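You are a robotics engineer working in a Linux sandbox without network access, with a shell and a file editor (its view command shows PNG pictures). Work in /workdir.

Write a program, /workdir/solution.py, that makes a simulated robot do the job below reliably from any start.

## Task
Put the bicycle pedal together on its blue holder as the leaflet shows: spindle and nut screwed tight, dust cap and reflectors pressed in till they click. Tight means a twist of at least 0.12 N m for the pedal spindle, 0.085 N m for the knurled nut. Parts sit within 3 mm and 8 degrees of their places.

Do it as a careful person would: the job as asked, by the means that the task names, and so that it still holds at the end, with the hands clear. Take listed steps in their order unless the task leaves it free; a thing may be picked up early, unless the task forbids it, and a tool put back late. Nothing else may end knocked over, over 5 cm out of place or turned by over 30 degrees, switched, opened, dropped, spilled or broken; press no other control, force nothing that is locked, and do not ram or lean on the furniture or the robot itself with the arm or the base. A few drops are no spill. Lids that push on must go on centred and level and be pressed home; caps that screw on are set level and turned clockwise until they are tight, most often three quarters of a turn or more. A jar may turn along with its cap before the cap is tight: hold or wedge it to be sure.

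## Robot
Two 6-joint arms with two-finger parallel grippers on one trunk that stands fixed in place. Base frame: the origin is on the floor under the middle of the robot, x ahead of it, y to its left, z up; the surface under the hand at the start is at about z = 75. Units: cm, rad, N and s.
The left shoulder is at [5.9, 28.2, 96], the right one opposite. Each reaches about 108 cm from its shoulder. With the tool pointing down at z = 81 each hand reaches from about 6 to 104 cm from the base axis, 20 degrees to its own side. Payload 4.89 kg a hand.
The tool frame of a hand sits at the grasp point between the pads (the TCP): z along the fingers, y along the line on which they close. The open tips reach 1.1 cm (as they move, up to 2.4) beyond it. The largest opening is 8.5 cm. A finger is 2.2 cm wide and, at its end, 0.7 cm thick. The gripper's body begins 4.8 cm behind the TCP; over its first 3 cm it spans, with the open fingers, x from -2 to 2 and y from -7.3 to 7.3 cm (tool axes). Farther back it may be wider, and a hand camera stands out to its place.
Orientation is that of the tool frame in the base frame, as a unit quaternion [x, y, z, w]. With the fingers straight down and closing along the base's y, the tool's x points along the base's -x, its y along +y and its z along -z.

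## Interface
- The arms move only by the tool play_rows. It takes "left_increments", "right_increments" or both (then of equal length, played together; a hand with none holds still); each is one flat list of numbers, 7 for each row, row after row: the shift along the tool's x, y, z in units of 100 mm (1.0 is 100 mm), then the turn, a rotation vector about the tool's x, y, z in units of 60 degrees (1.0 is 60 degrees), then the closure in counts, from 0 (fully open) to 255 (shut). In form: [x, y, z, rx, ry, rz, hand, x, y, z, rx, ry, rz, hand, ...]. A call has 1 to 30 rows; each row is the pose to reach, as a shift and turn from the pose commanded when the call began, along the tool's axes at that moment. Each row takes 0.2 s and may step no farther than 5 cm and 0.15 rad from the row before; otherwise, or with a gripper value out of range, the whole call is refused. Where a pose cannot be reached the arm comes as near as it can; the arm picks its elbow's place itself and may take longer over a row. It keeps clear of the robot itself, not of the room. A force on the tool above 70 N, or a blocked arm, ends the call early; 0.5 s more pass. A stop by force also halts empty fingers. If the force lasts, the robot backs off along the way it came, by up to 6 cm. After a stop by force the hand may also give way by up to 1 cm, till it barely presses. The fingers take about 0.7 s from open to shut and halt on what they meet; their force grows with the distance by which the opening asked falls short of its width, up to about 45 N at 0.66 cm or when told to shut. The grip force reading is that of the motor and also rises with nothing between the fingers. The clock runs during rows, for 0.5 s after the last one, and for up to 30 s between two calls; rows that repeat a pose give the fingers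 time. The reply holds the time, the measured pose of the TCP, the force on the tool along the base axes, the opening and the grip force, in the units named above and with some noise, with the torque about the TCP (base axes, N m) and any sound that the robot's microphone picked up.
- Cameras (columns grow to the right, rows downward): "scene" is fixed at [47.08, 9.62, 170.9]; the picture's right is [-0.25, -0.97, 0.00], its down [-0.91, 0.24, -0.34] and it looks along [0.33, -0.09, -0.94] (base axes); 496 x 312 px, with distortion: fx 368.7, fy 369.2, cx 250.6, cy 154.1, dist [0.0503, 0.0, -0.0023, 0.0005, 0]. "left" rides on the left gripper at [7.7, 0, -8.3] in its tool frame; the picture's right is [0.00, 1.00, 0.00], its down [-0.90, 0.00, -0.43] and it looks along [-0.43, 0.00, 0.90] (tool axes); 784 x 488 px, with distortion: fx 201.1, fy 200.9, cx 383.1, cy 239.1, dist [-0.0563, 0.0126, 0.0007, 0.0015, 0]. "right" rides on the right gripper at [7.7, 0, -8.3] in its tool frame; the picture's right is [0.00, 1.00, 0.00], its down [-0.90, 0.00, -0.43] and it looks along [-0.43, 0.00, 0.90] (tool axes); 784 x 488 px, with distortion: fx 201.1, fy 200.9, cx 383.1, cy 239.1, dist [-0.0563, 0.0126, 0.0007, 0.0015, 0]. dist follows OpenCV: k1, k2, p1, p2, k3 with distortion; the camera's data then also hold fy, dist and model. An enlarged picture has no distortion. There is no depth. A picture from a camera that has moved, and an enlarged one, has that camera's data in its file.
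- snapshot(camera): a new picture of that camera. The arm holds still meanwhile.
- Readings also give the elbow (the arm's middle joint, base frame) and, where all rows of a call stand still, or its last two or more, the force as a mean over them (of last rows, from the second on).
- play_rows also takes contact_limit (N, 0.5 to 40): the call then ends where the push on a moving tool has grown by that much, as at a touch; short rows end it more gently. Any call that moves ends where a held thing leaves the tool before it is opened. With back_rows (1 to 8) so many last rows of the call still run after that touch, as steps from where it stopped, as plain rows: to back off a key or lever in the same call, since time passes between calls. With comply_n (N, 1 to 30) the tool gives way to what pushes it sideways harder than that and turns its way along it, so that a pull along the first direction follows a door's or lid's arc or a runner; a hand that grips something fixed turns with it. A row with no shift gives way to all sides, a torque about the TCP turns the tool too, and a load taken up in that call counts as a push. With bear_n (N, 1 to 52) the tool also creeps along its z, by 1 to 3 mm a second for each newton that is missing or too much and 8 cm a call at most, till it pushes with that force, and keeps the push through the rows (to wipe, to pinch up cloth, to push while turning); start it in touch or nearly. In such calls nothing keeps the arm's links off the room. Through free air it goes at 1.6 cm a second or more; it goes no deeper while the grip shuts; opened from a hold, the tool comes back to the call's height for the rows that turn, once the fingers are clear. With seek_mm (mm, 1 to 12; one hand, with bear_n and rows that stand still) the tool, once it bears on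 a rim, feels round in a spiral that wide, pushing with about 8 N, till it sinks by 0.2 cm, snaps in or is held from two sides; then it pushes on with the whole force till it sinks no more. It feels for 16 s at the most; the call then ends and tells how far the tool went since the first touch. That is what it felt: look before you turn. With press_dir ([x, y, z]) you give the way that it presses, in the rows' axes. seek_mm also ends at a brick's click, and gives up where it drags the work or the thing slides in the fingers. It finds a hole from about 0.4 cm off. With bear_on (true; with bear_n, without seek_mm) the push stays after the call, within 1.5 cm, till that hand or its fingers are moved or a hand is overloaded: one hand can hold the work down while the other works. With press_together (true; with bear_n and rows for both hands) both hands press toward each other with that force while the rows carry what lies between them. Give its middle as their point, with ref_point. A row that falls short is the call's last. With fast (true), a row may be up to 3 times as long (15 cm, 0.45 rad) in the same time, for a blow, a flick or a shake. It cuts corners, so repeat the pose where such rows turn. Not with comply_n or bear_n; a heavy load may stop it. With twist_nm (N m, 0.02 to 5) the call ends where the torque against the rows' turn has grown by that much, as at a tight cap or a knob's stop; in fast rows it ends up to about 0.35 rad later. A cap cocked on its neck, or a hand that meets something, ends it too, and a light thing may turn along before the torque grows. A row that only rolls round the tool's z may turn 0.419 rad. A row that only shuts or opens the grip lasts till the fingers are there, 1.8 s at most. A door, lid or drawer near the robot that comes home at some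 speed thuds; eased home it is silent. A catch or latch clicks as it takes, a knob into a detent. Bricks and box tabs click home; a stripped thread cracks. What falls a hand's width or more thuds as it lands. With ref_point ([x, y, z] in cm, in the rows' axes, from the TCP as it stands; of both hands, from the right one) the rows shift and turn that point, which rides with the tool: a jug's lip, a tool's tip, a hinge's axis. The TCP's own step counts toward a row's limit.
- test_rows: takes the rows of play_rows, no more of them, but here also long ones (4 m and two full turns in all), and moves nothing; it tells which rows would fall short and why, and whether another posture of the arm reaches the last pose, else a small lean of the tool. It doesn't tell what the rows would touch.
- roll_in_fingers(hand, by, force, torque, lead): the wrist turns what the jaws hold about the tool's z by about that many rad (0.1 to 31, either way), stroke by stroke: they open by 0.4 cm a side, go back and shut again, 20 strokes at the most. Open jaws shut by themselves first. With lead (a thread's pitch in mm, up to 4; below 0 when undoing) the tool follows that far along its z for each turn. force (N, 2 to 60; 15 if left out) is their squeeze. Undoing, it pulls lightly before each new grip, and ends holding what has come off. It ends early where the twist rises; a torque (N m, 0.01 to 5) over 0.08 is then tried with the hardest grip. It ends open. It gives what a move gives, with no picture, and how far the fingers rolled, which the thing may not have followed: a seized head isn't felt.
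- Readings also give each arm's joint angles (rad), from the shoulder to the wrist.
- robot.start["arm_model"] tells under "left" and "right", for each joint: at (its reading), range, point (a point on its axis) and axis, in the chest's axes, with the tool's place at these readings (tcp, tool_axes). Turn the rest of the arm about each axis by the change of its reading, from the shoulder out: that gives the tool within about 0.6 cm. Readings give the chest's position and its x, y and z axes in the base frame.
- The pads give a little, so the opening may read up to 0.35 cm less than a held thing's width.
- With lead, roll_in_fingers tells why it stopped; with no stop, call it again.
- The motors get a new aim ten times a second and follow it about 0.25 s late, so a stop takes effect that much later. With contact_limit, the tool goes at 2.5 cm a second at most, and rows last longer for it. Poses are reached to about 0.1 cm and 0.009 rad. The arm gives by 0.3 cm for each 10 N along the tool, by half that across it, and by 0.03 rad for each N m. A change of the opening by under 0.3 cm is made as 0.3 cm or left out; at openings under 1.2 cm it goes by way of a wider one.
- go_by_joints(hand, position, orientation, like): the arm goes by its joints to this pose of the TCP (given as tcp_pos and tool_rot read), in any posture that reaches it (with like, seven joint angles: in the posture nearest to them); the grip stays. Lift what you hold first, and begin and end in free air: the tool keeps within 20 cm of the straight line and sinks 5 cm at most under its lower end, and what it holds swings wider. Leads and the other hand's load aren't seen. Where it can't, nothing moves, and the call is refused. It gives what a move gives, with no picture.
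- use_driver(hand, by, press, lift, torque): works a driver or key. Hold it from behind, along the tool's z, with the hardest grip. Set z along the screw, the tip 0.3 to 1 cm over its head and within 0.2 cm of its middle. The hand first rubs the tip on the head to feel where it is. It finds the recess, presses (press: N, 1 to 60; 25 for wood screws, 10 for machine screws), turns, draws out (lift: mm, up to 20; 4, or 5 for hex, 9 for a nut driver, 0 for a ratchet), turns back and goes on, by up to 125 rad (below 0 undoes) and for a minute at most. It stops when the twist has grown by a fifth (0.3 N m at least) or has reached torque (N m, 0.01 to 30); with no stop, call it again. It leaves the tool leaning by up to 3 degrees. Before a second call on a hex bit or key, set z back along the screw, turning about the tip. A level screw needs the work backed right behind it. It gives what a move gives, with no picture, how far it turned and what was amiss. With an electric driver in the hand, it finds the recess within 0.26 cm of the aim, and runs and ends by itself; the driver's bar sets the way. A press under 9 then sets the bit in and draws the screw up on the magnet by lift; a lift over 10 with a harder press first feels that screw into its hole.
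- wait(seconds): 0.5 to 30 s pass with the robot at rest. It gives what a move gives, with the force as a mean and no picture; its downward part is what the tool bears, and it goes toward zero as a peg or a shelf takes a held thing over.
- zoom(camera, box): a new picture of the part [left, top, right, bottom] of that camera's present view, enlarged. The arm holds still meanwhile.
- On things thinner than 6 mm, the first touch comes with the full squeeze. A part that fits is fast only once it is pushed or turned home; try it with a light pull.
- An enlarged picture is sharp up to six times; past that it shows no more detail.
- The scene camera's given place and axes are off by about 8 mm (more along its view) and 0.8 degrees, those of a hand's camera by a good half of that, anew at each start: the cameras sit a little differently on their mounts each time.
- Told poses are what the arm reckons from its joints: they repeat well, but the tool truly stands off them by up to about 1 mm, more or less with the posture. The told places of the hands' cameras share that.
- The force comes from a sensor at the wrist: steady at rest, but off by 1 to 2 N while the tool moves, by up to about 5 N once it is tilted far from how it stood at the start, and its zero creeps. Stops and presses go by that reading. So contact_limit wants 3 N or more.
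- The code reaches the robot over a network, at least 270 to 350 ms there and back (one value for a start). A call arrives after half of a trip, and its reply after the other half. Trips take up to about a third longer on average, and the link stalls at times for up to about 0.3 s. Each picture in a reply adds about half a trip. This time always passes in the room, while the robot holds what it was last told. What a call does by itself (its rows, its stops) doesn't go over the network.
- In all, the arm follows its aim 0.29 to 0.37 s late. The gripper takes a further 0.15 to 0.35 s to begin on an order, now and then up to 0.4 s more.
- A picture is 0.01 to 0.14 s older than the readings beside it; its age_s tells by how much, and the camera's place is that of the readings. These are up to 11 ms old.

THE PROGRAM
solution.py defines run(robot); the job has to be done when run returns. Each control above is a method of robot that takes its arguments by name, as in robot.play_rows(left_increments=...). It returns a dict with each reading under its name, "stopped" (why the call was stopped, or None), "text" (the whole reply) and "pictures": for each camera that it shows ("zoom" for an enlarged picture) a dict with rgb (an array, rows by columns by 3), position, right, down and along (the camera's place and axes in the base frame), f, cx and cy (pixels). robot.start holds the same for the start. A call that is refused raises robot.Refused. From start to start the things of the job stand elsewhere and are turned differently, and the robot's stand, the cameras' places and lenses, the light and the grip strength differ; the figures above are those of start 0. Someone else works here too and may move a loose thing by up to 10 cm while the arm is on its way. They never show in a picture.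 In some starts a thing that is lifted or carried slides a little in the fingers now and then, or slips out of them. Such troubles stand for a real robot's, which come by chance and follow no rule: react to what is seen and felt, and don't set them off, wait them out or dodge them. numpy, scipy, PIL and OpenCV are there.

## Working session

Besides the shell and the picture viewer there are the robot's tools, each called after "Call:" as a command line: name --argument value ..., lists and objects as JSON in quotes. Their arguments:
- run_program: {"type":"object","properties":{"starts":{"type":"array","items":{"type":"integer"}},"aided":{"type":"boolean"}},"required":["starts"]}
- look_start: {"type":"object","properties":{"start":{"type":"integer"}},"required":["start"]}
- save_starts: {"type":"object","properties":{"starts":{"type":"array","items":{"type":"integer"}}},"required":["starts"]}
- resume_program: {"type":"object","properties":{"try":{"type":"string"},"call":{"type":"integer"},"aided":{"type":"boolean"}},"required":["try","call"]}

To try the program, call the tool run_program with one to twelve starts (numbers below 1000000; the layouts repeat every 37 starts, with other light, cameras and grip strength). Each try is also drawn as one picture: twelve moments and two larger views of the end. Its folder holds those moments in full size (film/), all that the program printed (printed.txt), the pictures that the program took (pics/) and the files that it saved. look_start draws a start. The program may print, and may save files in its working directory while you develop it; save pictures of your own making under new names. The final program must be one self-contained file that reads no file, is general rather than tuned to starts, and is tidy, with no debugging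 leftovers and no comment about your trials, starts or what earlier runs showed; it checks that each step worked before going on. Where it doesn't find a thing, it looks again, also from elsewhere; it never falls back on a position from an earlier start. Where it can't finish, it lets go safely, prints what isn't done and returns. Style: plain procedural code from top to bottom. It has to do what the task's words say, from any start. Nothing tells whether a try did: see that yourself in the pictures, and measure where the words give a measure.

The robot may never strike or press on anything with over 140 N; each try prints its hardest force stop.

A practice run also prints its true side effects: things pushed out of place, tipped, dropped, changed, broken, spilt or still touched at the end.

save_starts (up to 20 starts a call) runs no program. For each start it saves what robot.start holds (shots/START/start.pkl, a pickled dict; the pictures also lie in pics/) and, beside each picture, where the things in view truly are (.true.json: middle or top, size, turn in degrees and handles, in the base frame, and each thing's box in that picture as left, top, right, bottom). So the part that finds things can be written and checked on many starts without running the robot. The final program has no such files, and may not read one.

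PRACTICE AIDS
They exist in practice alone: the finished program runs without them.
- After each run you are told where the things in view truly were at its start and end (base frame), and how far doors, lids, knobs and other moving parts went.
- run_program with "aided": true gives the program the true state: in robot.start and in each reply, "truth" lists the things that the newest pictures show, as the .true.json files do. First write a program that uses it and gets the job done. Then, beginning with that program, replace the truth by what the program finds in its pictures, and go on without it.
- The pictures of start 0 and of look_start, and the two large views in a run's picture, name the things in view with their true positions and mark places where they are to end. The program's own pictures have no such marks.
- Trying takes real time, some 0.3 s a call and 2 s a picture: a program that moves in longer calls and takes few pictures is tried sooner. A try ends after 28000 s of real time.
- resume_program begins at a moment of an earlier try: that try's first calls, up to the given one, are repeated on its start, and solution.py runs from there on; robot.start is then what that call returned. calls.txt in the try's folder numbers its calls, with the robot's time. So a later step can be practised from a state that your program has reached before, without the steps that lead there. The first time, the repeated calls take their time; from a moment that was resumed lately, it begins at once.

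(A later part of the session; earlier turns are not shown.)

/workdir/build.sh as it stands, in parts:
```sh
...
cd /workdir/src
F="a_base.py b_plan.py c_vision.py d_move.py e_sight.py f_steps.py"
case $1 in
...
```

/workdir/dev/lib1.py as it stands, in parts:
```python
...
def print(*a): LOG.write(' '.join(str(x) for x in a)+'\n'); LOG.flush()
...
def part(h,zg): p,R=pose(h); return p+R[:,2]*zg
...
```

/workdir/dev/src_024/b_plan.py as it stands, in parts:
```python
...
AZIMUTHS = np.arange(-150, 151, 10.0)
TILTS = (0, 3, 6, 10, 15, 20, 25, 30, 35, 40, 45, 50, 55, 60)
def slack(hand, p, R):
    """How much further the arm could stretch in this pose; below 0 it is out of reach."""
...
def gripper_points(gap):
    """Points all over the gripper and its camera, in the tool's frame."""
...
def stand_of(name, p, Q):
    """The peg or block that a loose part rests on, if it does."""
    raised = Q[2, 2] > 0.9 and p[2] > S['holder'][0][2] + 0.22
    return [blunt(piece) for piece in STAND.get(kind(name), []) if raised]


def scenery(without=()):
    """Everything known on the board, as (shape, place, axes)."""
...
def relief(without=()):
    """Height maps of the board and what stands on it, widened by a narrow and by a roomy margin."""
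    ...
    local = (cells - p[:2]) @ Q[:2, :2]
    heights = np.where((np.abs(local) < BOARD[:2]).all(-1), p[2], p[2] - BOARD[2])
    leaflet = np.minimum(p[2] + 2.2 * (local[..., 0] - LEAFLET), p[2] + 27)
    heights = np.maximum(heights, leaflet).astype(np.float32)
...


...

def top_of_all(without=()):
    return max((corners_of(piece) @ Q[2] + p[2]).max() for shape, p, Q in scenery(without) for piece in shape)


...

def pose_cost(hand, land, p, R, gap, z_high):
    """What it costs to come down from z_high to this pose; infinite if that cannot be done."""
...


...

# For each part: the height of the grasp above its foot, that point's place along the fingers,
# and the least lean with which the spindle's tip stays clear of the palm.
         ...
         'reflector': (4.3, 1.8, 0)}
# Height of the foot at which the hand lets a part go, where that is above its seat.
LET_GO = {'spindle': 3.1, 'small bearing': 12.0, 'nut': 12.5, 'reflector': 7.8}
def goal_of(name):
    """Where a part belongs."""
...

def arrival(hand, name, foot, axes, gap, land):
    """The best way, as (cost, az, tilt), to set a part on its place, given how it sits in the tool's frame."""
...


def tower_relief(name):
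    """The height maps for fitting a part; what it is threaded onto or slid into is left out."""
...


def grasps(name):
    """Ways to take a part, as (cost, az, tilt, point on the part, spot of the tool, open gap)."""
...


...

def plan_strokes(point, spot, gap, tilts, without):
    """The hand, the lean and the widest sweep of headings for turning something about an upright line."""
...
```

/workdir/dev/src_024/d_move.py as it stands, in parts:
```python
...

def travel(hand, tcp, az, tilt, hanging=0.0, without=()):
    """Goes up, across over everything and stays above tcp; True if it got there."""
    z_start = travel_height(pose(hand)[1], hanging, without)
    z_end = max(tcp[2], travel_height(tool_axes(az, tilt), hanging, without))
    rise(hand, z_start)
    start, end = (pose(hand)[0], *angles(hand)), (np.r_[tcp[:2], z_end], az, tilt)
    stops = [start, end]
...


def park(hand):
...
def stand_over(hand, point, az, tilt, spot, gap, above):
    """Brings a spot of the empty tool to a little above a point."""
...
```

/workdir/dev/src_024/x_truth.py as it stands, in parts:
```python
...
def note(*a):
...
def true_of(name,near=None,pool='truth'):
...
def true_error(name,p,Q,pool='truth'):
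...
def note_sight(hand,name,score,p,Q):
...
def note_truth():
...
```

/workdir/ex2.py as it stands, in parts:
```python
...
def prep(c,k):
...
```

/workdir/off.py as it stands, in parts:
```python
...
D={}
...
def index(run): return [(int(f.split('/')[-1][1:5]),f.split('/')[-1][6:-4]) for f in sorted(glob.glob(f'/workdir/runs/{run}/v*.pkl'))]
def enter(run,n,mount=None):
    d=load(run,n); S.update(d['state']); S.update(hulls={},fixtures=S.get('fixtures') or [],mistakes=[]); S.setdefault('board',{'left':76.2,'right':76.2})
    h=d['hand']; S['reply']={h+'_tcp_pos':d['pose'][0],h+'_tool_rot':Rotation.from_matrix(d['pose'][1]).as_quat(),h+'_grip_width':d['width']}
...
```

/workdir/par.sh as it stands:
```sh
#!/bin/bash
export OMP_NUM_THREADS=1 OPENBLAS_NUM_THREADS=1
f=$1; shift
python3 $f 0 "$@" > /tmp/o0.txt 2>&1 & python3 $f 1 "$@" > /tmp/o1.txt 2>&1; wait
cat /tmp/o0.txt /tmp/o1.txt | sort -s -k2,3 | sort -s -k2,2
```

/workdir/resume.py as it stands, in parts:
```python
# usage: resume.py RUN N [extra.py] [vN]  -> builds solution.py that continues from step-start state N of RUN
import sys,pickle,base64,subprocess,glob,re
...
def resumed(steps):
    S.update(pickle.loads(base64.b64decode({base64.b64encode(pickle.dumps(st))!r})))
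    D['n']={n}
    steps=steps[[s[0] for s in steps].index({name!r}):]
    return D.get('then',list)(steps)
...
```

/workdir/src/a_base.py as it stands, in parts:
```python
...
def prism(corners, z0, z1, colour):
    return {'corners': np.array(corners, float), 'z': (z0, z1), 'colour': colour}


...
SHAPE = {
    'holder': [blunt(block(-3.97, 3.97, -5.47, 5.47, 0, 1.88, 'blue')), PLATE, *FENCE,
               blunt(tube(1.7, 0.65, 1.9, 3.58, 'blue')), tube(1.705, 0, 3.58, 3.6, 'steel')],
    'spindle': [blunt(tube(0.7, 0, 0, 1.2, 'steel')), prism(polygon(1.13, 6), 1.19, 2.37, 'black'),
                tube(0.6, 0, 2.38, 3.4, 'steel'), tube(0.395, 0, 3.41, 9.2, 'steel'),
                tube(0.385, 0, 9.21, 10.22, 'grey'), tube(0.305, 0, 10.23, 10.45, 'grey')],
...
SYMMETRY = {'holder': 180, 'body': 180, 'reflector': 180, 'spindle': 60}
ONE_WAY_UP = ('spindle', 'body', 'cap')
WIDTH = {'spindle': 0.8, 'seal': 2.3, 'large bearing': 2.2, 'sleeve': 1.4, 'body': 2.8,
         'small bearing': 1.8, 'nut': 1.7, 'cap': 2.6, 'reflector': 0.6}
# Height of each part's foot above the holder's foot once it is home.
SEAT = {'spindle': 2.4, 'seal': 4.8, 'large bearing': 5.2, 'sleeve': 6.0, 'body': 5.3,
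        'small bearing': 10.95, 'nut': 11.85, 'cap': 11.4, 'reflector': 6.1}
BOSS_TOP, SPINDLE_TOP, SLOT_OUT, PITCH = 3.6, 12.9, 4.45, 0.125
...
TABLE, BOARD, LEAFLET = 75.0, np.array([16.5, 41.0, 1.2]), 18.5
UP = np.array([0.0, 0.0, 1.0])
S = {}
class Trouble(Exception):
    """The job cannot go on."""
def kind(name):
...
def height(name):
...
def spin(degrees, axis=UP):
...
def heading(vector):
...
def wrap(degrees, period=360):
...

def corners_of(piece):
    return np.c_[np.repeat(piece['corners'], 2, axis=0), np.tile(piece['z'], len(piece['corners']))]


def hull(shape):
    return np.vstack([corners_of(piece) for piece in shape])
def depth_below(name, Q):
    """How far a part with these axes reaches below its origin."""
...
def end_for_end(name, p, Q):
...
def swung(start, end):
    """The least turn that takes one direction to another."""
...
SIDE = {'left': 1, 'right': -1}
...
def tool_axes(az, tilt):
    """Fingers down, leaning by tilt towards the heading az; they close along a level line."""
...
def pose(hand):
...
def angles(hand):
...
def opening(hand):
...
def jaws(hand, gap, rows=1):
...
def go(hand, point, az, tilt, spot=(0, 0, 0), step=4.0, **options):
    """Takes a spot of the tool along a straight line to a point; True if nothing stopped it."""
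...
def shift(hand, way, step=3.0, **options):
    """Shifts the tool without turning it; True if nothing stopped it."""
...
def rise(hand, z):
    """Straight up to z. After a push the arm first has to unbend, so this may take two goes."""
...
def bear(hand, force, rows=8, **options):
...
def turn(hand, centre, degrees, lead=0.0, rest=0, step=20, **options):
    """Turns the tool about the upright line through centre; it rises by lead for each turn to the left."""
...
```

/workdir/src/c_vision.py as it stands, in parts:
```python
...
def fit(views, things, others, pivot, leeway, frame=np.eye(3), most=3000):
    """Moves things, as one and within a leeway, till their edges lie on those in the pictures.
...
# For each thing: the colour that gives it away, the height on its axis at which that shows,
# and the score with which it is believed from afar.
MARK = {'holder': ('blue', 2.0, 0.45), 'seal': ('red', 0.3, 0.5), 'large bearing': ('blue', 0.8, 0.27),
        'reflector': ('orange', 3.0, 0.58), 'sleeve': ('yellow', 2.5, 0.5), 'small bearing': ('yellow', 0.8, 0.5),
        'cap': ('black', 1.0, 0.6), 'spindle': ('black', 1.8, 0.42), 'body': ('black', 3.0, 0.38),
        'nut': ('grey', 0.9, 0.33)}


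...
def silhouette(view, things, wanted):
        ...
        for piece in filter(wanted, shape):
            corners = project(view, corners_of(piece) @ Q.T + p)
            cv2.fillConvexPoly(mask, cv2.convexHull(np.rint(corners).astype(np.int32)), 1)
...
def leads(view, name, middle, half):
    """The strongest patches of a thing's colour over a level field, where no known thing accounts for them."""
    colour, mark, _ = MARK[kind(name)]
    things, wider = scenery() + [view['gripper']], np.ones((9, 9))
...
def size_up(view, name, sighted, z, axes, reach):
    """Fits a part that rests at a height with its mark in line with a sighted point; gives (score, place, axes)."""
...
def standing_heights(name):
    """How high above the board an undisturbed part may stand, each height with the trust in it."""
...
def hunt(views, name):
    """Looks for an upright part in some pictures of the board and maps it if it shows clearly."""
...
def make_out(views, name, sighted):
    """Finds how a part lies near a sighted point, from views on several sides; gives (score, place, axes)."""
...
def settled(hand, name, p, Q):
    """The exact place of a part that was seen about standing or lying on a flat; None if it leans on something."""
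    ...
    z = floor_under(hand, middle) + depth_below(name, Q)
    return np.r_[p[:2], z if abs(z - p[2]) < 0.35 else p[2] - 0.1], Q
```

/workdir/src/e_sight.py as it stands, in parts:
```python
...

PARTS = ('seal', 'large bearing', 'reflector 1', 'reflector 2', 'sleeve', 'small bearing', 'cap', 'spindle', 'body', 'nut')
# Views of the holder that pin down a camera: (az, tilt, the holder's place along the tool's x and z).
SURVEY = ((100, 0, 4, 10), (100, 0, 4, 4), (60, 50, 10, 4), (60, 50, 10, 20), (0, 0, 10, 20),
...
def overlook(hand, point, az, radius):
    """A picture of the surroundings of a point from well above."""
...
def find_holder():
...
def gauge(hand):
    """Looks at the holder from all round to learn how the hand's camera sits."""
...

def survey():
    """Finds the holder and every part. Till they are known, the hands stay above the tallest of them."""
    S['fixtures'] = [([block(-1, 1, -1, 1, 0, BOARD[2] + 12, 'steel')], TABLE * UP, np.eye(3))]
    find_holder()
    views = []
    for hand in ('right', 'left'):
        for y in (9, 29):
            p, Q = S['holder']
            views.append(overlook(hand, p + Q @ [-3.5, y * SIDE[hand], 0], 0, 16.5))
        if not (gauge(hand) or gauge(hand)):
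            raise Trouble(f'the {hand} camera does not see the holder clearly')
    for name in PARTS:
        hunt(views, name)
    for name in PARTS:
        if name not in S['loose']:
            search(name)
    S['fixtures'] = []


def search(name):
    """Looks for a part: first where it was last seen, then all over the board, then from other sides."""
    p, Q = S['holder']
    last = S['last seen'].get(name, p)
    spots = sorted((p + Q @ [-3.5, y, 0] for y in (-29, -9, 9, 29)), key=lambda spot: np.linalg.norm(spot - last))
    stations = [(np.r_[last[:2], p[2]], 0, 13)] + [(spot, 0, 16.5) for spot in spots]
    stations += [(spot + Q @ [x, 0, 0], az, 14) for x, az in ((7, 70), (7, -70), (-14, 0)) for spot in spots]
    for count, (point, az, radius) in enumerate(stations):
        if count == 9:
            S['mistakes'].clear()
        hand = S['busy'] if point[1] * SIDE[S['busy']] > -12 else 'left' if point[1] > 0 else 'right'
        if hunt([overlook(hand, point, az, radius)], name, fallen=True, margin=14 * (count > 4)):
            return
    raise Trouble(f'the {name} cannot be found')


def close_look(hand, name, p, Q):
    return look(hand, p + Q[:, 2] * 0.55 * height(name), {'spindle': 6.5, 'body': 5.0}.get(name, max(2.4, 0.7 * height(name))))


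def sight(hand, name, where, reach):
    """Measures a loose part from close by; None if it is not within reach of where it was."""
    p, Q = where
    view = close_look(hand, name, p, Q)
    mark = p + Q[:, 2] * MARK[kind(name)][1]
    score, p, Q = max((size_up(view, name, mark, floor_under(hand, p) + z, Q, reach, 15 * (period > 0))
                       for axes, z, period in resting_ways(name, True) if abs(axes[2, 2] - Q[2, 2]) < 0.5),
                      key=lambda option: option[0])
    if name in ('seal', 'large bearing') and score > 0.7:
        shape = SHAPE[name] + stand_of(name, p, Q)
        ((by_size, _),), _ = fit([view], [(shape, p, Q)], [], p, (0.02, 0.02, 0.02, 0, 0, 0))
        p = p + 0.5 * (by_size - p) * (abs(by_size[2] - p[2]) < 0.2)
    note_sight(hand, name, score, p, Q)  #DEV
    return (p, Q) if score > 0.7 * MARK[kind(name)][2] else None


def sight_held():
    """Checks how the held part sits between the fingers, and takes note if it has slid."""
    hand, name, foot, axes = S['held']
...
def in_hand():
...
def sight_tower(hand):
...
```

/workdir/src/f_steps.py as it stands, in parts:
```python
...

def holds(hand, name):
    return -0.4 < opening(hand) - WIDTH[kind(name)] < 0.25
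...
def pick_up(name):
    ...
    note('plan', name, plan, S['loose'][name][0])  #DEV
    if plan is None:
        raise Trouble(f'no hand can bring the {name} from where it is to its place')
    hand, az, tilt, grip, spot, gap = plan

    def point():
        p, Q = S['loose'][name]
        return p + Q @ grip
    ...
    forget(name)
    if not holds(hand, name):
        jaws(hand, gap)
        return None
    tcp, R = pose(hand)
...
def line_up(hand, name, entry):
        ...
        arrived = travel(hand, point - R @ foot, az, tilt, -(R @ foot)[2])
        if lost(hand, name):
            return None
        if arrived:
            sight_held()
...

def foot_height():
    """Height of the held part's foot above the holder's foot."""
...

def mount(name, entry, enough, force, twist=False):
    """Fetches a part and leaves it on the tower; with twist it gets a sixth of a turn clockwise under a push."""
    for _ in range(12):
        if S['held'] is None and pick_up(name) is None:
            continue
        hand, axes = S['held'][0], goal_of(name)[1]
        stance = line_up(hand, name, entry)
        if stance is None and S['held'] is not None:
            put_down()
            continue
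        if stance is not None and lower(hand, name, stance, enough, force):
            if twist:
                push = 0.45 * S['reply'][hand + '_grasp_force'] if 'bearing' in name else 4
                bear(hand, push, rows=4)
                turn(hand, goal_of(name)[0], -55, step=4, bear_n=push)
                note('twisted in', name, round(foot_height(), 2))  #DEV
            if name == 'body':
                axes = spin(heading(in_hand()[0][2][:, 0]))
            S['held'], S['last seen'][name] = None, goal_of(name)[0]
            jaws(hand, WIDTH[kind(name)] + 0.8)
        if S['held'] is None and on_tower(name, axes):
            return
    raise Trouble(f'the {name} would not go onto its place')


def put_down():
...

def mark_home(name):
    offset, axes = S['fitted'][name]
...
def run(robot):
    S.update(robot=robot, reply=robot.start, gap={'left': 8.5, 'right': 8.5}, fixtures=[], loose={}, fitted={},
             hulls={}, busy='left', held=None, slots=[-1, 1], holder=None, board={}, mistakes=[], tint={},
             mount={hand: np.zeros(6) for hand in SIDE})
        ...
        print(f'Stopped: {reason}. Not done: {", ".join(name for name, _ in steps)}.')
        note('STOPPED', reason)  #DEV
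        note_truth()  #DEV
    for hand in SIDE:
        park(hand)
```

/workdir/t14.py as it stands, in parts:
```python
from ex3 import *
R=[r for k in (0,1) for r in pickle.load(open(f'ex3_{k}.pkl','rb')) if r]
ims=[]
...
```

```bash
cd /workdir; rm -rf dev/src_pre029; cp -r src dev/src_pre029; python3 - <<'EOF'
import re
def sub(f,a,b,n=1):
    s=open(f).read(); assert a in s,(f,a); open(f,'w').write(s.replace(a,b) if n==0 else s.replace(a,b,n))
A,B,C,Dm,E,F=('src/'+x for x in ('a_base.py','b_plan.py','c_vision.py','d_move.py','e_sight.py','f_steps.py'))
sub(A,"""    return {'corners': np.array(corners, float), 'z': (z0, z1), 'colour': colour}""",
"""    points = np.array([(x, y, z) for x, y in corners for z in (z0, z1)], float)
    return {'corners': np.array(corners, float), 'z': (z0, z1), 'points': points, 'colour': colour}""")
sub(A,'''def corners_of(piece):
    return np.c_[np.repeat(piece['corners'], 2, axis=0), np.tile(piece['z'], len(piece['corners']))]


''','')
for f in (A,B,C): sub(f,"corners_of(piece)","piece['points']",0)
sub(A,"""ONE_WAY_UP = ('spindle', 'body', 'cap')
""","""ONE_WAY_UP = ('spindle', 'body', 'cap')
PARTS = ('seal', 'large bearing', 'reflector 1', 'reflector 2', 'sleeve', 'small bearing', 'cap', 'spindle', 'body', 'nut')
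""")
sub(E,"""PARTS = ('seal', 'large bearing', 'reflector 1', 'reflector 2', 'sleeve', 'small bearing', 'cap', 'spindle', 'body', 'nut')
""","")
sub(B,"""    raised = Q[2, 2] > 0.9 and p[2] > S['holder'][0][2] + 0.22
""","""    raised = name not in S['last seen'] and p[2] > S['holder'][0][2] + 0.22
""")
sub(B,"""    heights = np.where((np.abs(local) < BOARD[:2]).all(-1), p[2], p[2] - BOARD[2])
""","""    heights = min(S['board'].values(), default=p[2]) - BOARD[2] * (np.abs(local) > BOARD[:2]).any(-1)
""")
s=open(B).read()
i,j=s.index('def top_of_all'),s.index('def pose_cost')
s=s[:i]+'''def reach_below(R, load=None):
    """How far the gripper and its load, given as (name, foot, axes) in the tool's frame, reach below the TCP."""
    name, foot, axes = load or (None, None, None)
    return max(-(gripper_points(3.0) @ R[2]).min(), depth_below(name, R @ axes) - R[2] @ foot if load else 0)


def travel_height(R, load=None):
    """TCP height at which the gripper and its load pass over everything, also over parts that are not mapped."""
    load = load or S['held'] and S['held'][1:]
    carried = [load[0]] if load else []
    tops = [(hull(shape) @ Q[2]).max() + p[2] for shape, p, Q in scenery(carried)]
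    if set(PARTS) - {*S['loose'], *S['fitted'], *carried}:
        tops.append(TABLE + BOARD[2] + 12)
    return max(tops) + 1.2 + reach_below(R, load)


'''+s[j:]
i,j=s.index('# For each part: the height of the grasp'),s.index('# Height of the foot at which')
s=s[:i]+'''# For each part: how far from its foot it is taken when it stands and when it has fallen, that point's place
# along the fingers, and the least lean with which the spindle's tip stays clear of the palm.
GRASP = {'spindle': (9.0, 6.5, 0.9, 0), 'seal': (0.2, 0.2, 1.9, 25), 'large bearing': (0.4, 0.4, 1.9, 20),
         'sleeve': (4.0, 3.6, 1.2, 0), 'body': (5.1, 2.85, 1.4, 0), 'small bearing': (0.45, 0.4, 2.0, 0),
         'nut': (0.6, 0.45, 2.0, 0), 'cap': (1.25, 1.0, 1.8, 0), 'reflector': (4.3, 4.2, 1.8, 0)}
'''+s[j:]
i,j=s.index('def arrival'),s.index('def tower_relief')
s=s[:i]+'''def lean_for(axes):
    """The tool's lean at which a part with these axes in the tool's frame is upright."""
    return np.degrees(np.arctan2(-axes[0, 2], -axes[2, 2]))


def gripped(name, axes):
    """What the closing jaws make of a part with these axes in the tool's frame: (its new axes, its width)."""
    if kind(name) == 'reflector':
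        face = np.abs(axes[1, :2]).argmax()
        return swung(axes[:, face] * np.sign(axes[1, face]), [0, 1, 0]) @ axes, (0.6, 1.6)[face]
    return swung([1e-6, 1, 0] - axes[:, 2] * axes[1, 2], [0, 1, 0]) @ axes, WIDTH[name]


def arrival(hand, load, gap, land):
    """The best way, as (cost, az, tilt), to set a load on its place."""
    name, foot, axes = load
    tilt = lean_for(axes)
    if not GRASP[kind(name)][3] - 4 < abs(tilt) < 61:
        return np.inf, 0, 0
    p, Q = goal_of(name)
    p[2] = S['holder'][0][2] + LET_GO.get(kind(name), SEAT[kind(name)])
    level = tool_axes(0, tilt)
    z_high = travel_height(level, load)
    ends = {} if kind(name) == 'reflector' else dict.fromkeys(AZIMUTHS, 15 * (name == 'body'))
    if kind(name) in ('body', 'reflector'):
        ends.update(dict.fromkeys(wrap(heading(Q[:, 0]) - heading(level @ axes[:, 0]) + np.array([0, 180])), 0))
    costs = {}
    for az, extra in ends.items():
        R = tool_axes(az, tilt)
        costs[az] = pose_cost(hand, land, p - R @ foot, R, gap, z_high) + 0.02 * abs(az) + extra if abs(az) <= 150 else np.inf
    if name in ('spindle', 'large bearing', 'small bearing', 'nut'):
        costs = {az: max(costs.get(az - a, np.inf) for a in range(0, 61, 10)) for az in costs}
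    az = min(costs, key=costs.get)
    return costs[az] + 2 * max(0, abs(tilt) - 45), az, tilt


def stopover(axes):
    """The (cost, tilt) of setting a load down to take it anew: upright if that can be done, else on its side."""
    ways = [(cost, wrap(lean_for(axes) + a)) for cost, a in ((150, 0), (220, 90), (220, -90), (300, 180))]
    return min(way for way in ways if abs(way[1]) < 46)


'''+s[j:]
i,j=s.index('def grasps'),s.index('def plan_strokes')
s=s[:i]+'''def approaches(name, Q):
    """Headings from which the jaws can take a part, as (cost, az, how far they turn it in closing, least gap)."""
    square = [heading(axis) + a for axis in Q.T if abs(axis[2]) < 0.999 for a in (0, 90, 180, 270)]
    for az in {round(wrap(az), 3) for az in [*AZIMUTHS, *square] if abs(wrap(az)) <= 150}:
        axes = tool_axes(az, 0).T @ Q
        aligned, width = gripped(name, axes)
        skew = Rotation.from_matrix(aligned @ axes.T).magnitude()
        cost = 0.02 * abs(az) + 150 * skew + 30 * (width > WIDTH[kind(name)])
        if name == 'body':
            across = np.degrees(np.arccos(min(1, abs(axes[1, 1]))))
            through_windows = across > 70 and abs(Q[2, 2]) < 0.8
            cost += np.inf if skew > 0.2 else 0 if through_windows else 0.2 * across if across < 31 else np.inf
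        if skew < 0.72 and np.isfinite(cost):
            yield cost, az, skew, width / np.cos(skew) + min(2.2, height(name)) * np.tan(skew)


def grasps(name):
    """Ways to take a part, cheapest first: (cost, whether it is then held true, its pose, up, az, tilt, spot, gap)."""
    p, Q = S['loose'][name]
    upright, level = Q[2, 2] > 0.999, settled(S['busy'], name, p, Q) is not None
    standing_up, fallen_up, along, _ = GRASP[kind(name)]
    ends = [(p, Q), end_for_end(name, p, Q)][:1 + (Q[2, 2] < 0.9 and name not in ONE_WAY_UP)]
    ways = []
    for where in ends:
        for cost, az, skew, gap in approaches(name, where[1]):
            for tilt in TILTS + (-15, -30, -40, -45, -50, -60) * (not upright):
                failures = sum(abs(wrap(az - a)) < 25 and abs(tilt - t) < 12 for a, t in S['failed'])
                low_side = np.clip(tilt / 25, -1, 1)
                spots = [(0, 0, along)] * int(upright) + [(0.55 * low_side, 0, 2.1), (0.87 * low_side, 0, 2.34)]
                ways += [(cost + abs(tilt) + 60 * failures + 25 * rank + extra, level and skew < 0.02, where,
                          standing_up if upright else fallen_up, az, tilt, np.array(spot), gap + spare)
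                         for rank, spot in enumerate(spots) for extra, spare in ((0, 1.2), (8, 0.6))]
    return sorted(ways, key=lambda way: way[0])


def plan_carry(name):
    """Chooses the hand and the grasp with which a part is best brought to its place, if need be with a stopover."""
    here, there = relief([name]), tower_relief(name)
    best, arrivals = (np.inf, None), {}
    for cost, true, (p, Q), up, az, tilt, spot, gap in grasps(name):
        if cost >= best[0]:
            break
        R = tool_axes(az, tilt)
        tcp = p + Q[:, 2] * up - R @ spot
        load = name, R.T @ (p - tcp), R.T @ Q
        for hand in [hand for hand in SIDE if slack(hand, tcp, R) > 0]:
            total = cost + 2 * (hand != S['busy']) + pose_cost(hand, here, tcp, R, gap, travel_height(R, load))
            key = hand, round(gap, 1), *np.round(load[1], 2), *np.round(load[2][:, 0] * (kind(name) in ('body', 'reflector')), 2)
            if total < best[0] and true and key not in arrivals:
                arrivals[key] = arrival(hand, load, gap, there)[0]
            onward = min(arrivals.get(key, np.inf) if true else np.inf, stopover(load[2])[0])
            if total + onward < best[0]:
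                best = total + onward, (hand, onward < 150, (p, Q), up, az, tilt, spot, gap)
    return best[1]


def plan_stopover(hand, load, gap):
    """The (TCP, az, tilt) at which a load is just above a free place on the near edge of the board, or None."""
    name, foot, axes = load
    p, Q = S['holder']
    land, tilt, best = relief(), stopover(axes)[1], (np.inf, None)
    taken = np.vstack([hull(shape) @ turned.T + place for shape, place, turned in scenery()])
    below, z_high = reach_below(tool_axes(0, tilt), load), travel_height(tool_axes(0, tilt), load)
    for y in range(-32, 33, 2):
        place = p + Q @ [-11, y, 0]
        cramped = 9 - min(9, np.linalg.norm((taken - place)[:, :2], axis=1).min())
        for az in AZIMUTHS:
            R = tool_axes(az, tilt)
            tcp = np.r_[(place - R @ (foot + axes[:, 2] * height(name) / 2))[:2], place[2] + below + 0.5]
            cost = 8 * cramped + 0.2 * abs(y) + 0.3 * abs(abs(az) - 90)
            if cost < best[0]:
                best = min(best, (cost + pose_cost(hand, land, tcp, R, gap, z_high), (tcp, az, tilt)), key=lambda way: way[0])
    return best[1]


'''+s[j:]
open(B,'w').write(s)

sub(Dm,'''def travel(hand, tcp, az, tilt, hanging=0.0, without=()):
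    """Goes up, across over everything and stays above tcp; True if it got there."""
    z_start = travel_height(pose(hand)[1], hanging, without)
    z_end = max(tcp[2], travel_height(tool_axes(az, tilt), hanging, without))
    rise(hand, z_start)
''','''def travel(hand, tcp, az, tilt):
    """Goes up, across over everything and stays above tcp; True if it got there."""
    z_end = max(tcp[2], travel_height(tool_axes(az, tilt)))
    load_swings = S['held'] is not None and abs(tilt - angles(hand)[1]) > 20
    rise(hand, max(travel_height(pose(hand)[1]), (z_end + 1.5) * load_swings))
''')

# vision
sub(C,'''# and the score with which it is believed from afar.
MARK = {'holder': ('blue', 2.0, 0.45), 'seal': ('red', 0.3, 0.5), 'large bearing': ('blue', 0.8, 0.27),
        'reflector': ('orange', 3.0, 0.58), 'sleeve': ('yellow', 2.5, 0.5), 'small bearing': ('yellow', 0.8, 0.5),
        'cap': ('black', 1.0, 0.6), 'spindle': ('black', 1.8, 0.42), 'body': ('black', 3.0, 0.38),
        'nut': ('grey', 0.9, 0.33)}
''','''# and the scores with which it is believed from afar and from close by.
MARK = {'holder': ('blue', 2.0, 0.45, 0.4), 'seal': ('red', 0.3, 0.5, 0.38), 'large bearing': ('blue', 0.8, 0.27, 0.45),
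        'reflector': ('orange', 3.0, 0.58, 0.36), 'sleeve': ('yellow', 2.5, 0.5, 0.38),
        'small bearing': ('yellow', 0.8, 0.5, 0.45), 'cap': ('black', 1.0, 0.6, 0.5),
        'spindle': ('black', 1.8, 0.42, 0.27), 'body': ('black', 3.0, 0.38, 0.26), 'nut': ('grey', 0.9, 0.33, 0.33)}
''')
sub(C,"colour, mark, _ = MARK[kind(name)]","colour, mark = MARK[kind(name)][:2]")
sub(C,"z if abs(z - p[2]) < 0.35 else p[2] - 0.1], Q","z if abs(z - p[2]) < 0.35 else p[2]], Q")

s=open(E).read()
i,j=s.index('def survey'),s.index('def close_look')
s=s[:i]+'''def survey():
    """Finds the holder and every part."""
    find_holder()
    views = []
    for hand in ('right', 'left'):
        for y in (9, 29):
            p, Q = S['holder']
            views.append(overlook(hand, p + Q @ [-3.5, y * SIDE[hand], 0], 0, 16.5))
        if not (gauge(hand) or gauge(hand)):
            raise Trouble(f'the {hand} camera does not see the holder clearly')
    for name in PARTS:
        hunt(views, name)
    for name in PARTS:
        if name not in S['loose']:
            search(name)


def hand_for(point):
    return S['busy'] if point[1] * SIDE[S['busy']] > -12 else 'left' if point[1] > 0 else 'right'


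def search(name):
    """Looks for a part: first where it was last seen, then all over the board, then from other sides."""
    p, Q = S['holder']
    last = np.r_[S['last seen'].setdefault(name, p)[:2], p[2]]
    spots = sorted((p + Q @ [-3.5, y, 0] for y in (-29, -9, 9, 29)), key=lambda spot: np.linalg.norm(spot - last))
    rounds = [[(last, 0)] + [(spot, 0) for spot in spots] + [(spot - 16 * Q[:, 0], 0) for spot in spots],
              [(spot + 5 * Q[:, 0], az) for az in (70, -70) for spot in spots]]
    for stations, patience in zip(rounds, (2, 4)):
        examined = []
        for point, az in stations:
            for _, sighted in leads(overlook(hand_for(point), point, az, 16), name, (point, Q), (18, 18)):
                tried = [spot for other, spot in S['mistakes'] if other == name] + examined * patience
                if sum(np.linalg.norm((spot - sighted)[:2]) < 2.5 for spot in tried) < patience:
                    examined.append(sighted)
                    if examine(name, sighted):
                        return
    raise Trouble(f'the {name} cannot be found')


def examine(name, sighted):
    """Looks at a patch of colour from three sides; if it is the part, maps how it lies and gives True."""
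    hand, radius = hand_for(sighted), max(6, 1.1 * height(name))
    point = np.r_[sighted[:2], S['board'][hand]]
    views = [overlook(hand, point + UP, 0, radius)]
    patches = [patch for _, patch in leads(views[0], name, (point, np.eye(3)), (5, 5))]
    if not patches:
        return False
    sighted = min(patches, key=lambda patch: np.linalg.norm(patch - sighted) > 3)
    views += [overlook(hand, np.r_[sighted[:2], point[2] + 1], az, radius) for az in (70, -70)]
    score, p, Q = make_out(views, name, sighted)
    note_examine(name, score, p, Q)  #DEV
    if score < MARK[kind(name)][3]:
        return False
    if Q[2, 2] < 0 and name not in ONE_WAY_UP:
        p, Q = end_for_end(name, p, Q)
    S['loose'][name] = settled(hand, name, p - 0.1 * UP, Q) or (p - 0.1 * UP, Q)
    return True


'''+s[j:]
i,j=s.index('def sight(hand'),s.index('def sight_held')
s=s[:i]+'''def sight(hand, name, where, reach):
    """Measures a loose part from close by; None if it is not within reach of where it was."""
    p, Q = where
    view = close_look(hand, name, p, Q)
    heights = [(S['board'][hand] + z, trust) for z, trust in standing_heights(name)]
    if name in S['last seen']:
        heights = [((settled(hand, name, p, Q) or where)[0][2], 1.0)]
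    fits = [(trust, *size_up(view, name, p + Q[:, 2] * MARK[kind(name)][1], z, Q, reach)) for z, trust in heights]
    _, score, p, Q = max(fits, key=lambda option: option[0] * option[1])
    if name in ('seal', 'large bearing') and score > 0.7:
        shape = SHAPE[name] + stand_of(name, p, Q)
        ((by_size, _),), _ = fit([view], [(shape, p, Q)], [], p, (0.02, 0.02, 0.02, 0, 0, 0))
        p = p + 0.5 * (by_size - p) * (abs(by_size[2] - p[2]) < 0.2)
    note_sight(hand, name, score, p, Q)  #DEV
    return (p, Q) if score > 0.9 * MARK[kind(name)][3] else None


'''+s[j:]
open(E,'w').write(s)

s=open(F).read()
i,j=s.index('def holds'),s.index('def foot_height')
s=s[:i]+'''def holds(hand, width):
    return -0.4 < opening(hand) - width < 0.25


def held_width():
    return gripped(S['held'][1], S['held'][3])[1]


def forget(name):
    """Takes a part off the map of the board; the stand that it rested on stays."""
    p, Q = S['loose'].pop(name)
    if stand_of(name, p, Q):
        S['fixtures'].append((stand_of(name, p, Q), p, Q))
    S['last seen'][name] = p


def still_there(hand, name, reach):
    """Looks at a loose part again and keeps what was seen; False if it is gone or has shifted."""
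    p, Q = before = S['loose'].pop(name)
    seen = sight(hand, name, before, reach)
    S['loose'][name] = seen or before
    if seen is None:
        S['mistakes'].append((name, p + Q[:, 2] * MARK[kind(name)][1]))
        forget(name)
        return False
    turned = abs(heading(seen[1] @ Q[0]))
    return np.abs((seen[0] - p) / [0.8, 0.8, 0.3]).max() < 1 and (turned < 12 or name == 'spindle')


def pick_up(name):
    """Takes a part into a hand; True if it is then ready to be brought to its place."""
    if name not in S['loose']:
        search(name)
    plan = plan_carry(name)
    note('plan', name, plan and plan[:2] + plan[3:], S['loose'][name][0])  #DEV
    if plan is None:
        raise Trouble(f'no hand can take the {name} from where it is')
    hand, direct, (p, Q), up, az, tilt, spot, gap = plan
    S['loose'][name] = p, Q

    def point():
        return S['loose'][name][0] + S['loose'][name][1][:, 2] * up

    above = (hull(SHAPE[kind(name)]) @ Q[2]).max() - Q[2, 2] * up + 2.5
    arrived = stand_over(hand, point(), az, tilt, spot, gap, above)
    if arrived:
        if not still_there(hand, name, 1.2):
            return False
        if name != 'spindle' or Q[2, 2] < 0.999:
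            az += heading(S['loose'][name][1] @ Q[0])
        go(hand, point() + UP * (above - 1.0), az, tilt, spot)
        arrived = come_down(hand, point(), az, tilt, spot)
        if not still_there(hand, name, 0.4):
            S['failed'].append((az, tilt))
            return False
    if not (arrived and come_down(hand, point(), az, tilt, spot)):
        S['failed'].append((az, tilt))
        return False
    jaws(hand, 0)
    tcp, R = pose(hand)
    axes, width = gripped(name, R.T @ S['loose'][name][1])
    foot = R.T @ (point() - tcp) * [1, 0, 1] - axes[:, 2] * up
    forget(name)
    if not holds(hand, width):
        S['failed'].append((az, tilt))
        jaws(hand, gap)
        return False
    S['held'], S['failed'] = (hand, name, foot, axes), []
    if not direct:
        put_down()
    return direct


def come_down(hand, point, az, tilt, spot):
    """Brings a spot of the tool gently to a point; True if it is there or nearly."""
    def off():
        return np.linalg.norm(point - pose(hand)[0] - pose(hand)[1] @ spot)

    if off() > 0.2:
        go(hand, point, az, tilt, spot, step=0.5, contact_limit=6)
    return off() < 0.3


def lost():
    """True if the held part has slipped out of the hand."""
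    hand, name = S['held'][:2]
    if not holds(hand, held_width()):
        jaws(hand, 0)
    if not holds(hand, held_width()):
        note('LOST', name)  #DEV
        S['held'], S['last seen'][name] = None, pose(hand)[0]
    return S['held'] is None


def let_go():
    """Opens the jaws; a hand that leans far draws back the way its fingers point."""
    hand, name, foot, _ = S['held']
    tcp, R = pose(hand)
    gap = held_width() + 0.8
    S['held'], S['last seen'][name] = None, tcp + R @ foot
    jaws(hand, gap)
    if abs(angles(hand)[1]) > 35:
        shift(hand, -3.5 * R[:, 2], step=1.0)


def put_down():
    """Sets the held part on a free place of the board."""
    hand, name = S['held'][:2]
    plan = plan_stopover(hand, S['held'][1:], held_width() + 0.8)
    note('PUT DOWN', name, plan)  #DEV
    if plan is not None:
        tcp, az, tilt = plan
        if travel(hand, tcp, az, tilt) and go(hand, tcp + 1.5 * UP, az, tilt, step=2.0):
            go(hand, tcp - UP, az, tilt, step=0.3, contact_limit=4)
    if lost():
        return
    if plan is None or np.linalg.norm(pose(hand)[0] - plan[0]) > 2:
        raise Trouble(f'the {name} cannot be set down')
    let_go()


def line_up(hand, name, entry):
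    """Holds the part upright just above the height where it meets the tower; gives (az, tilt) or None."""
    for _ in range(3):
        cost, az, tilt = arrival(hand, S['held'][1:], held_width() + 0.6, tower_relief(name))
        if not np.isfinite(cost):
            return None
        point = np.r_[goal_of(name)[0][:2], S['holder'][0][2] + entry + 1.0]
        arrived = travel(hand, point - tool_axes(az, tilt) @ S['held'][2], az, tilt)
        if lost():
            return None
        if arrived:
            sight_held()
            sight_tower(hand)
            foot, axes = S['held'][2:]
            p, Q = goal_of(name)
            askew = wrap(heading(Q[:, 0]) - heading(tool_axes(az, tilt) @ axes[:, 0]), 180)
            if kind(name) in ('body', 'reflector') and abs(askew) < 8:
                az += askew
            go(hand, np.r_[p[:2], S['holder'][0][2] + entry + 0.4], az, tilt, foot, step=1.0)
            return None if lost() else (az, tilt)
    return None


'''+s[j:]
s=s.replace("        if lost(hand, name):\n            return False\n","        if lost():\n            return False\n")
i,j=s.index('def mount'),s.index('def mark_home')
s=s[:i]+'''def mount(name, entry, enough, force, twist=False):
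    """Fetches a part and leaves it on the tower; with twist it gets a sixth of a turn clockwise under a push."""
    for _ in range(16):
        if not pick_up(name):
            continue
        hand, axes = S['held'][0], goal_of(name)[1]
        for _ in range(2):
            stance = S['held'] and line_up(hand, name, entry)
            if stance and lower(hand, name, stance, enough, force):
                if twist:
                    push = 0.45 * S['reply'][hand + '_grasp_force'] if 'bearing' in name else 4
                    bear(hand, push, rows=4)
                    turn(hand, goal_of(name)[0], -55, step=4, bear_n=push)
                    note('twisted in', name, round(foot_height(), 2))  #DEV
                if name == 'body':
                    axes = spin(heading(in_hand()[0][2][:, 0]))
                let_go()
        if S['held'] is not None:
            put_down()
        elif on_tower(name, axes):
            return
    raise Trouble(f'the {name} would not go onto its place')


'''+s[j:]
s=s.replace("        if not holds(hand, name):\n            jaws(hand, gap)\n            return None","        if not holds(hand, WIDTH[name]):\n            jaws(hand, gap)\n            return None")
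s=s.replace("board={}, mistakes=[], tint={},","board={}, mistakes=[], failed=[], tint={},")
s=s.replace('''        note('STOPPED', reason)  #DEV
        note_truth()  #DEV
    for hand in SIDE:
        park(hand)
''','''        note('STOPPED', reason)  #DEV
        note_truth()  #DEV
    try:
        if S['held'] is not None:
            put_down()
        for hand in sorted(SIDE, key=lambda hand: hand != S['busy']):
            park(hand)
    except (Trouble, robot.Refused) as reason:
        print(f'The hands are not clear: {reason}.')
''')
s=s.replace("""        if plan is None:
            continue
        hand, tilt, first, last = plan
        passes = 0""","""        if plan is None:
            if not on_tower('nut', np.eye(3)):
                mount('nut', SPINDLE_TOP, SPINDLE_TOP - 0.1, 5, twist=True)
            continue
        hand, tilt, first, last = plan
        passes = 0""")
open(F,'w').write(s)
open('src/x_truth.py','a').write('''def note_examine(name,score,p,Q):
    e=true_error(name,p,Q); t=true_of(name,p)
    note('examine',name,f'{score:.2f}',p-S['holder'][0],f'tilt {np.degrees(np.arccos(np.clip(Q[2,2],-1,1))):.0f}','leans' if settled(S['busy'],name,p,Q) is None else '','err',e and (e[0],e[1]))
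''')
EOF
grep -n 'corners_of\|top_of_all\|resting_ways\|lost(' src/*.py | grep -v z_tmp; ./build.sh dev; python3 -m pyflakes solution.py 2>&1 | head; grep -h SLID runs/02[2-4]*/log.txt | cut -c1-150 | head -30
```

```text
src/f_steps.py:88:def lost():
src/f_steps.py:119:    if lost():
src/f_steps.py:134:        if lost():
src/f_steps.py:145:            return None if lost() else (az, tilt)
src/f_steps.py:164:        if lost():
1785 ../solution.py
python3.13: No module named pyflakes
#186 t=399 held sleeve 0.72 [-0.03 -0.11  0.  ] free 0.75 [-0.33 -0.1   0.71] 5.4 true slide (([-0.12,  0.02,  0.3 ]), 1, (0.0)) SLID
#407 t=800 held reflector 1 0.73 [-0.03 -0.02  0.  ] free 0.75 [ 0.01 -0.03 -0.11] -0.9 true slide (([ 0.35, -0.01, -0.46]), 1, (0.0)) SLID
#433 t=839 held reflector 1 0.65 [ 0.06 -0.01 -0.  ] free 0.61 [-0.42 -0.02  0.88] -14.1 true slide (([ 0.45, -0.03, -0.46]), 0, (-0.2)) SLID
#459 t=878 held reflector 1 0.71 [-0.03  0.02  0.  ] free 0.73 [-0.41  0.02  0.73] -9.2 true slide (([ 0.3 , -0.01, -0.49]), 0, (0.3)) SLID
#485 t=917 held reflector 1 0.70 [-0.01 -0.03 -0.  ] free 0.70 [-0.36 -0.03  0.66] -9.6 true slide (([ 0.38, -0.05, -0.43]), 0, (0.3)) SLID
#511 t=956 held reflector 1 0.70 [ 0.05 -0.   -0.  ] free 0.69 [-0.49 -0.    1.09] -12.6 true slide (([ 0.44, -0.04, -0.46]), 0, (0.0)) SLID
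#537 t=995 held reflector 1 0.71 [0. 0. 0.] free 0.69 [-0.46  0.01  0.89] -11.4 true slide (([ 0.37, -0.04, -0.43]), 1, (-0.1)) SLID
#563 t=1033 held reflector 1 0.69 [-0.01  0.02 -0.  ] free 0.71 [-0.5   0.01  0.92] -15.4 true slide (([ 0.34, -0.04, -0.47]), 0, (-0.0)) SLID
#589 t=1072 held reflector 1 0.69 [-0.  0.  0.] free 0.63 [-0.53 -0.    1.02] -14.7 true slide (([ 0.36, -0.04, -0.5 ]), 0, (0.1)) SLID
#615 t=1111 held reflector 1 0.65 [ 0.03 -0.01  0.  ] free 0.65 [-0.45 -0.03  0.89] -15.5 true slide (([ 0.32, -0.03, -0.48]), 1, (-0.3)) SLID
#641 t=1150 held reflector 1 0.71 [ 0.   -0.02 -0.  ] free 0.72 [-0.37 -0.03  0.7 ] -10.4 true slide (([ 0.39, -0.03, -0.47]), 0, (-0.0)) SLID
#667 t=1188 held reflector 1 0.62 [ 0.   -0.02  0.  ] free 0.66 [-0.39 -0.04  0.71] -13.4 true slide (([ 0.37, -0.07, -0.53]), 1, (0.5)) SLID
#51 t=120 held spindle 0.40 [-0.1   0.05  0.  ] free 0.45 [-0.3   0.02  0.41] -0.7 true slide (([ 0.2 , -0.06,  0.22]), 0, (27.2)) SLID
#133 t=299 held seal 0.55 [ 0.04 -0.01  0.  ] free 0.70 [-0.19  0.01  0.31] -0.7 true slide (([ 0.2 , -0.18,  0.19]), 0, (0.0)) SLID
#160 t=345 held large bearing 0.89 [-0.01  0.02 -0.  ] free 0.89 [-0.07  0.01  0.07] -0.2 true slide (([ 0.29, -0.13,  0.14]), 0, (-0.0)) SLID
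#189 t=400 held sleeve 0.38 [0.01 0.06 0.  ] free 0.52 [-0.25  0.03  0.52] 3.0 true slide (([ 0.12, -0.21,  0.29]), 0, (0.0)) SLID
#234 t=488 held small bearing 0.92 [-0.01  0.04  0.  ] free 0.92 [-0.04  0.04  0.03] -0.2 true slide (([ 0.22, -0.07,  0.21]), 0, (-0.0)) SLID
#51 t=118 held spindle 0.44 [-0.03  0.08  0.  ] true slide (([-0.  ,  0.12, -0.19]), 0, (29.3)) SLID
#379 t=750 held reflector 1 0.72 [-0.01 -0.03  0.  ] true slide (([0.16, 0.01, 0.49]), 1, (-0.5)) SLID
#608 t=1068 held reflector 2 0.70 [ 0.06  0.06 -0.03] true slide (([ 0.2 ,  0.11, -0.08]), 0, (-0.2)) SLID
#660 t=1144 held reflector 2 0.67 [-0.01  0.05  0.  ] true slide (([ 0.19,  0.04, -0.13]), 1, (-0.1)) SLID
#170 t=341 held seal 0.48 [-0.26  0.06  0.12] true slide (([ 0.03,  0.03, -0.08]), 8, (-0.0)) SLID
#195 t=376 held seal 0.38 [-0.28 -0.03  0.13] true slide (([ 0.28, -0.04, -0.27]), 17, (-0.0)) SLID
#221 t=416 held seal 0.08 [ 0.38  0.03 -0.18] true slide (([ 0.58, -0.01, -0.56]), 79, (0.0)) SLID
```

```bash
cd /workdir; python3 - <<'EOF'
def sub(f,a,b,n=1):
    s=open(f).read(); assert a in s,(f,a); open(f,'w').write(s.replace(a,b,n))
sub('src/b_plan.py',"""            key = hand, round(gap, 1), *np.round(load[1], 2), *np.round(load[2][:, 0] * (kind(name) in ('body', 'reflector')), 2)
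""","""            key = hand, *np.round([gap, lean_for(load[2]), *load[1], *load[2][:, 0] * (kind(name) in ('body', 'reflector'))], 2)
""")
sub('off.py',"S.setdefault('board',{'left':76.2,'right':76.2})","S.setdefault('board',{'left':76.2,'right':76.2}); S['failed']=[]; [pc.update(prism(pc['corners'],*pc['z'],pc['colour'])) for f in S['fixtures'] for pc in f[0]]")
sub('resume.py',"    D['n']={n}\n","    D['n']={n}; [pc.update(prism(pc['corners'],*pc['z'],pc['colour'])) for f in S['fixtures'] for pc in f[0]]\n")
EOF
cat > pl1.py <<'EOF'
from ex2 import *
R3=[r for k in (0,1) for r in pickle.load(open(f'ex3_{k}.pkl','rb')) if r]
k=int(sys.argv[1])
for c,score,p,Q in sorted(R3,key=lambda r:r[0]['name'])[k::2]:
    name=c['name']; v=prep(c,c['near'][0])
    if Q[2,2]<0 and name not in ONE_WAY_UP: p,Q=end_for_end(name,p,Q)
    S['loose'][name]=settled(v['hand'],name,p-0.1*UP,Q) or (p-0.1*UP,Q)
    order=['spindle','seal','large bearing','sleeve','body','small bearing','nut','cap','reflector 1','reflector 2']
    S['fitted']={}
    for n in order[:order.index(name)]:
        if kind(n)!='reflector': S['fitted'][n]=(UP*SEAT[n],spin(90)); S['loose'].pop(n,None)
    S['slots']=[-1,1] if name!='reflector 2' else [1]
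    t0=time.time(); pl=plan_carry(name)
    p,Q=S['loose'][name]
    print(c['run'][9:],f"{name.replace(' ','_'):14s}",(p-S['holder'][0]).round(1),f"tilt {np.degrees(np.arccos(np.clip(Q[2,2],-1,1))):.0f} hd {heading(Q[:,2]):.0f}",f'{time.time()-t0:.1f}s',pl and (pl[0],'direct' if pl[1] else 'STAGE',round(pl[4]),pl[5],pl[6],round(float(pl[7]),1)),flush=True)
EOF
./par.sh pl1.py
```

```text
37 body           [  5.8 -12.8   2.4] tilt 100 hd 151 0.3s ('right', 'STAGE', -29, 0, array([0. , 0. , 2.1]), 4.0)
7 body           [  9.8 -15.4   0.1] tilt 0 hd 8 0.1s ('right', 'direct', 30, 15, array([0. , 0. , 1.4]), 4.0)
50 body           [ 6.7 -8.3  0. ] tilt 0 hd 7 0.1s ('right', 'direct', 28, 6, array([0. , 0. , 1.4]), 4.0)
48 body           [  3.3 -14.4   1.4] tilt 90 hd 146 0.2s ('right', 'direct', 146, -45, array([-0.55,  0.  ,  2.1 ]), 4.0)
38 body           [  1.5 -16.    1.3] tilt 82 hd 164 0.2s ('right', 'STAGE', -16, 40, array([0.55, 0.  , 2.1 ]), 4.0)
45 body           [ 8.  -3.2  1.4] tilt 90 hd 20 0.2s ('right', 'STAGE', 20, 25, array([0.55, 0.  , 2.1 ]), 4.0)
40 body           [10.3  3.5 -0.1] tilt 0 hd 163 0.1s ('right', 'direct', 40, 30, array([0. , 0. , 1.4]), 4.0)
41 body           [13. -3.  1.] tilt 95 hd 65 0.1s ('right', 'STAGE', 60, 40, array([0.55, 0.  , 2.1 ]), 4.2)
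43 body           [6.9 7.2 2.6] tilt 89 hd -88 0.3s ('right', 'STAGE', -82, -60, array([-0.55,  0.  ,  2.1 ]), 4.2)
40 cap            [ -4.6 -14.3  -0.1] tilt 0 hd 103 0.1s ('right', 'direct', 0, 6, array([0. , 0. , 1.8]), 3.8)
48 cap            [ -7.  -31.4   2. ] tilt 180 hd 156 1.2s ('right', 'STAGE', 0, 45, array([0.55, 0.  , 2.1 ]), 3.8)
37 cap            [ -1.2 -11.    1.3] tilt 90 hd 93 0.8s ('right', 'STAGE', 93, 6, array([0.13, 0.  , 2.1 ]), 3.8)
7 cap            [ -9.5 -22.5   2. ] tilt 180 hd 177 1.6s ('left', 'STAGE', 0, 45, array([0.55, 0.  , 2.1 ]), 3.8)
45 cap            [-10.9 -19.4  -0. ] tilt 0 hd -177 0.1s ('left', 'direct', 0, 0, array([0. , 0. , 1.8]), 3.8)
41 cap            [-14.2   6.8   1.3] tilt 90 hd 4 0.2s ('left', 'direct', 4, -30, array([-0.55,  0.  ,  2.1 ]), 3.8)
43 cap            [-14.5 -17.9   2. ] tilt 180 hd 176 1.6s ('right', 'STAGE', 0, 45, array([0.55, 0.  , 2.1 ]), 3.8)
38 cap            [-7.8 -8.9  1.3] tilt 90 hd -56 0.4s ('right', 'direct', -56, -40, array([-0.55,  0.  ,  2.1 ]), 3.8)
50 cap            [-8.2 -7.9  0. ] tilt 0 hd 19 0.1s ('right', 'direct', 0, 0, array([0. , 0. , 1.8]), 3.8)
50 large_bearing  [1.5 7.6 0.5] tilt 27 hd 90 2.7s ('left', 'STAGE', -90, 30, array([0.55, 0.  , 2.1 ]), 3.4)
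40 nut            [ -1.9 -10.4  -0.1] tilt 0 hd 12 0.2s ('right', 'direct', 10, 6, array([0., 0., 2.]), 2.9)
38 nut            [ -4.3 -15.7   0. ] tilt 0 hd 8 0.2s ('left', 'direct', -40, 10, array([0., 0., 2.]), 2.9)
45 nut            [ -4.9 -17.   -0. ] tilt 0 hd 175 0.1s ('right', 'direct', 30, 6, array([0., 0., 2.]), 2.9)
37 nut            [ -4.5 -16.3   0. ] tilt 0 hd -6 0.1s ('right', 'direct', -40, 6, array([0., 0., 2.]), 2.9)
48 nut            [-0.3 -9.5  0.8] tilt 90 hd 171 1.1s ('right', 'STAGE', 0, 45, array([0.87, 0.  , 2.34]), 3.1)
7 nut            [-1.5 -8.7  0. ] tilt 0 hd 1 0.3s ('left', 'direct', 70, 6, array([0., 0., 2.]), 2.9)
41 nut            [-2.3 -8.8  0. ] tilt 0 hd 140 0.2s ('right', 'direct', 80, 10, array([0., 0., 2.]), 2.9)
43 nut            [-2.6 -9.   0. ] tilt 0 hd 18 0.2s ('right', 'direct', -80, 0, array([0., 0., 2.]), 2.9)
50 nut            [-2.7 -8.4  0.4] tilt 32 hd 2 3.2s ('right', 'STAGE', 50, 3, array([0.07, 0.  , 2.1 ]), 3.4)
45 seal           [-0.7  2.9  1.9] tilt 0 hd -96 1.4s None
7 seal           [-1.4  6.7  0.9] tilt 0 hd 144 1.3s None
37 seal           [-2.2  7.8  0.4] tilt 24 hd 91 1.5s ('left', 'STAGE', -80, 0, array([0. , 0. , 2.1]), 3.5)
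43 small_bearing  [-2.  -4.3  1.9] tilt 0 hd -166 1.4s ('right', 'direct', 10, 55, array([0.87, 0.  , 2.34]), 3.0)
38 small_bearing  [-2.4 -5.2  1.9] tilt 0 hd 145 0.9s ('left', 'direct', 20, 15, array([0.52, 0.  , 2.34]), 3.0)
50 spindle        [ 0.8 11.7  1.3] tilt 94 hd -148 0.4s ('left', 'direct', 32, 50, array([0.55, 0.  , 2.1 ]), 2.0)
48 spindle        [ 2.1 10.1  0. ] tilt 0 hd -79 0.1s ('left', 'direct', 0, 3, array([0. , 0. , 0.9]), 2.0)
43 spindle        [ 2.9 11.7  0.7] tilt 31 hd -1 1.0s ('left', 'STAGE', -1, 6, array([0.13, 0.  , 2.1 ]), 2.0)
37 spindle        [-0.5  7.4  1.3] tilt 94 hd 89 0.9s None
40 spindle        [-4.1  9.2  1.3] tilt 94 hd 80 0.4s ('left', 'direct', 80, -45, array([-0.55,  0.  ,  2.1 ]), 2.0)
38 spindle        [1.  4.1 1.9] tilt 0 hd 117 0.1s ('left', 'direct', 0, 3, array([0. , 0. , 0.9]), 2.0)
41 spindle        [1.5 6.5 0.9] tilt 0 hd 21 0.1s ('left', 'direct', 0, 3, array([0. , 0. , 0.9]), 2.0)
45 spindle        [2.8 9.8 1.2] tilt 94 hd 136 0.3s ('left', 'direct', 136, -50, array([-0.55,  0.  ,  2.1 ]), 2.0)
```

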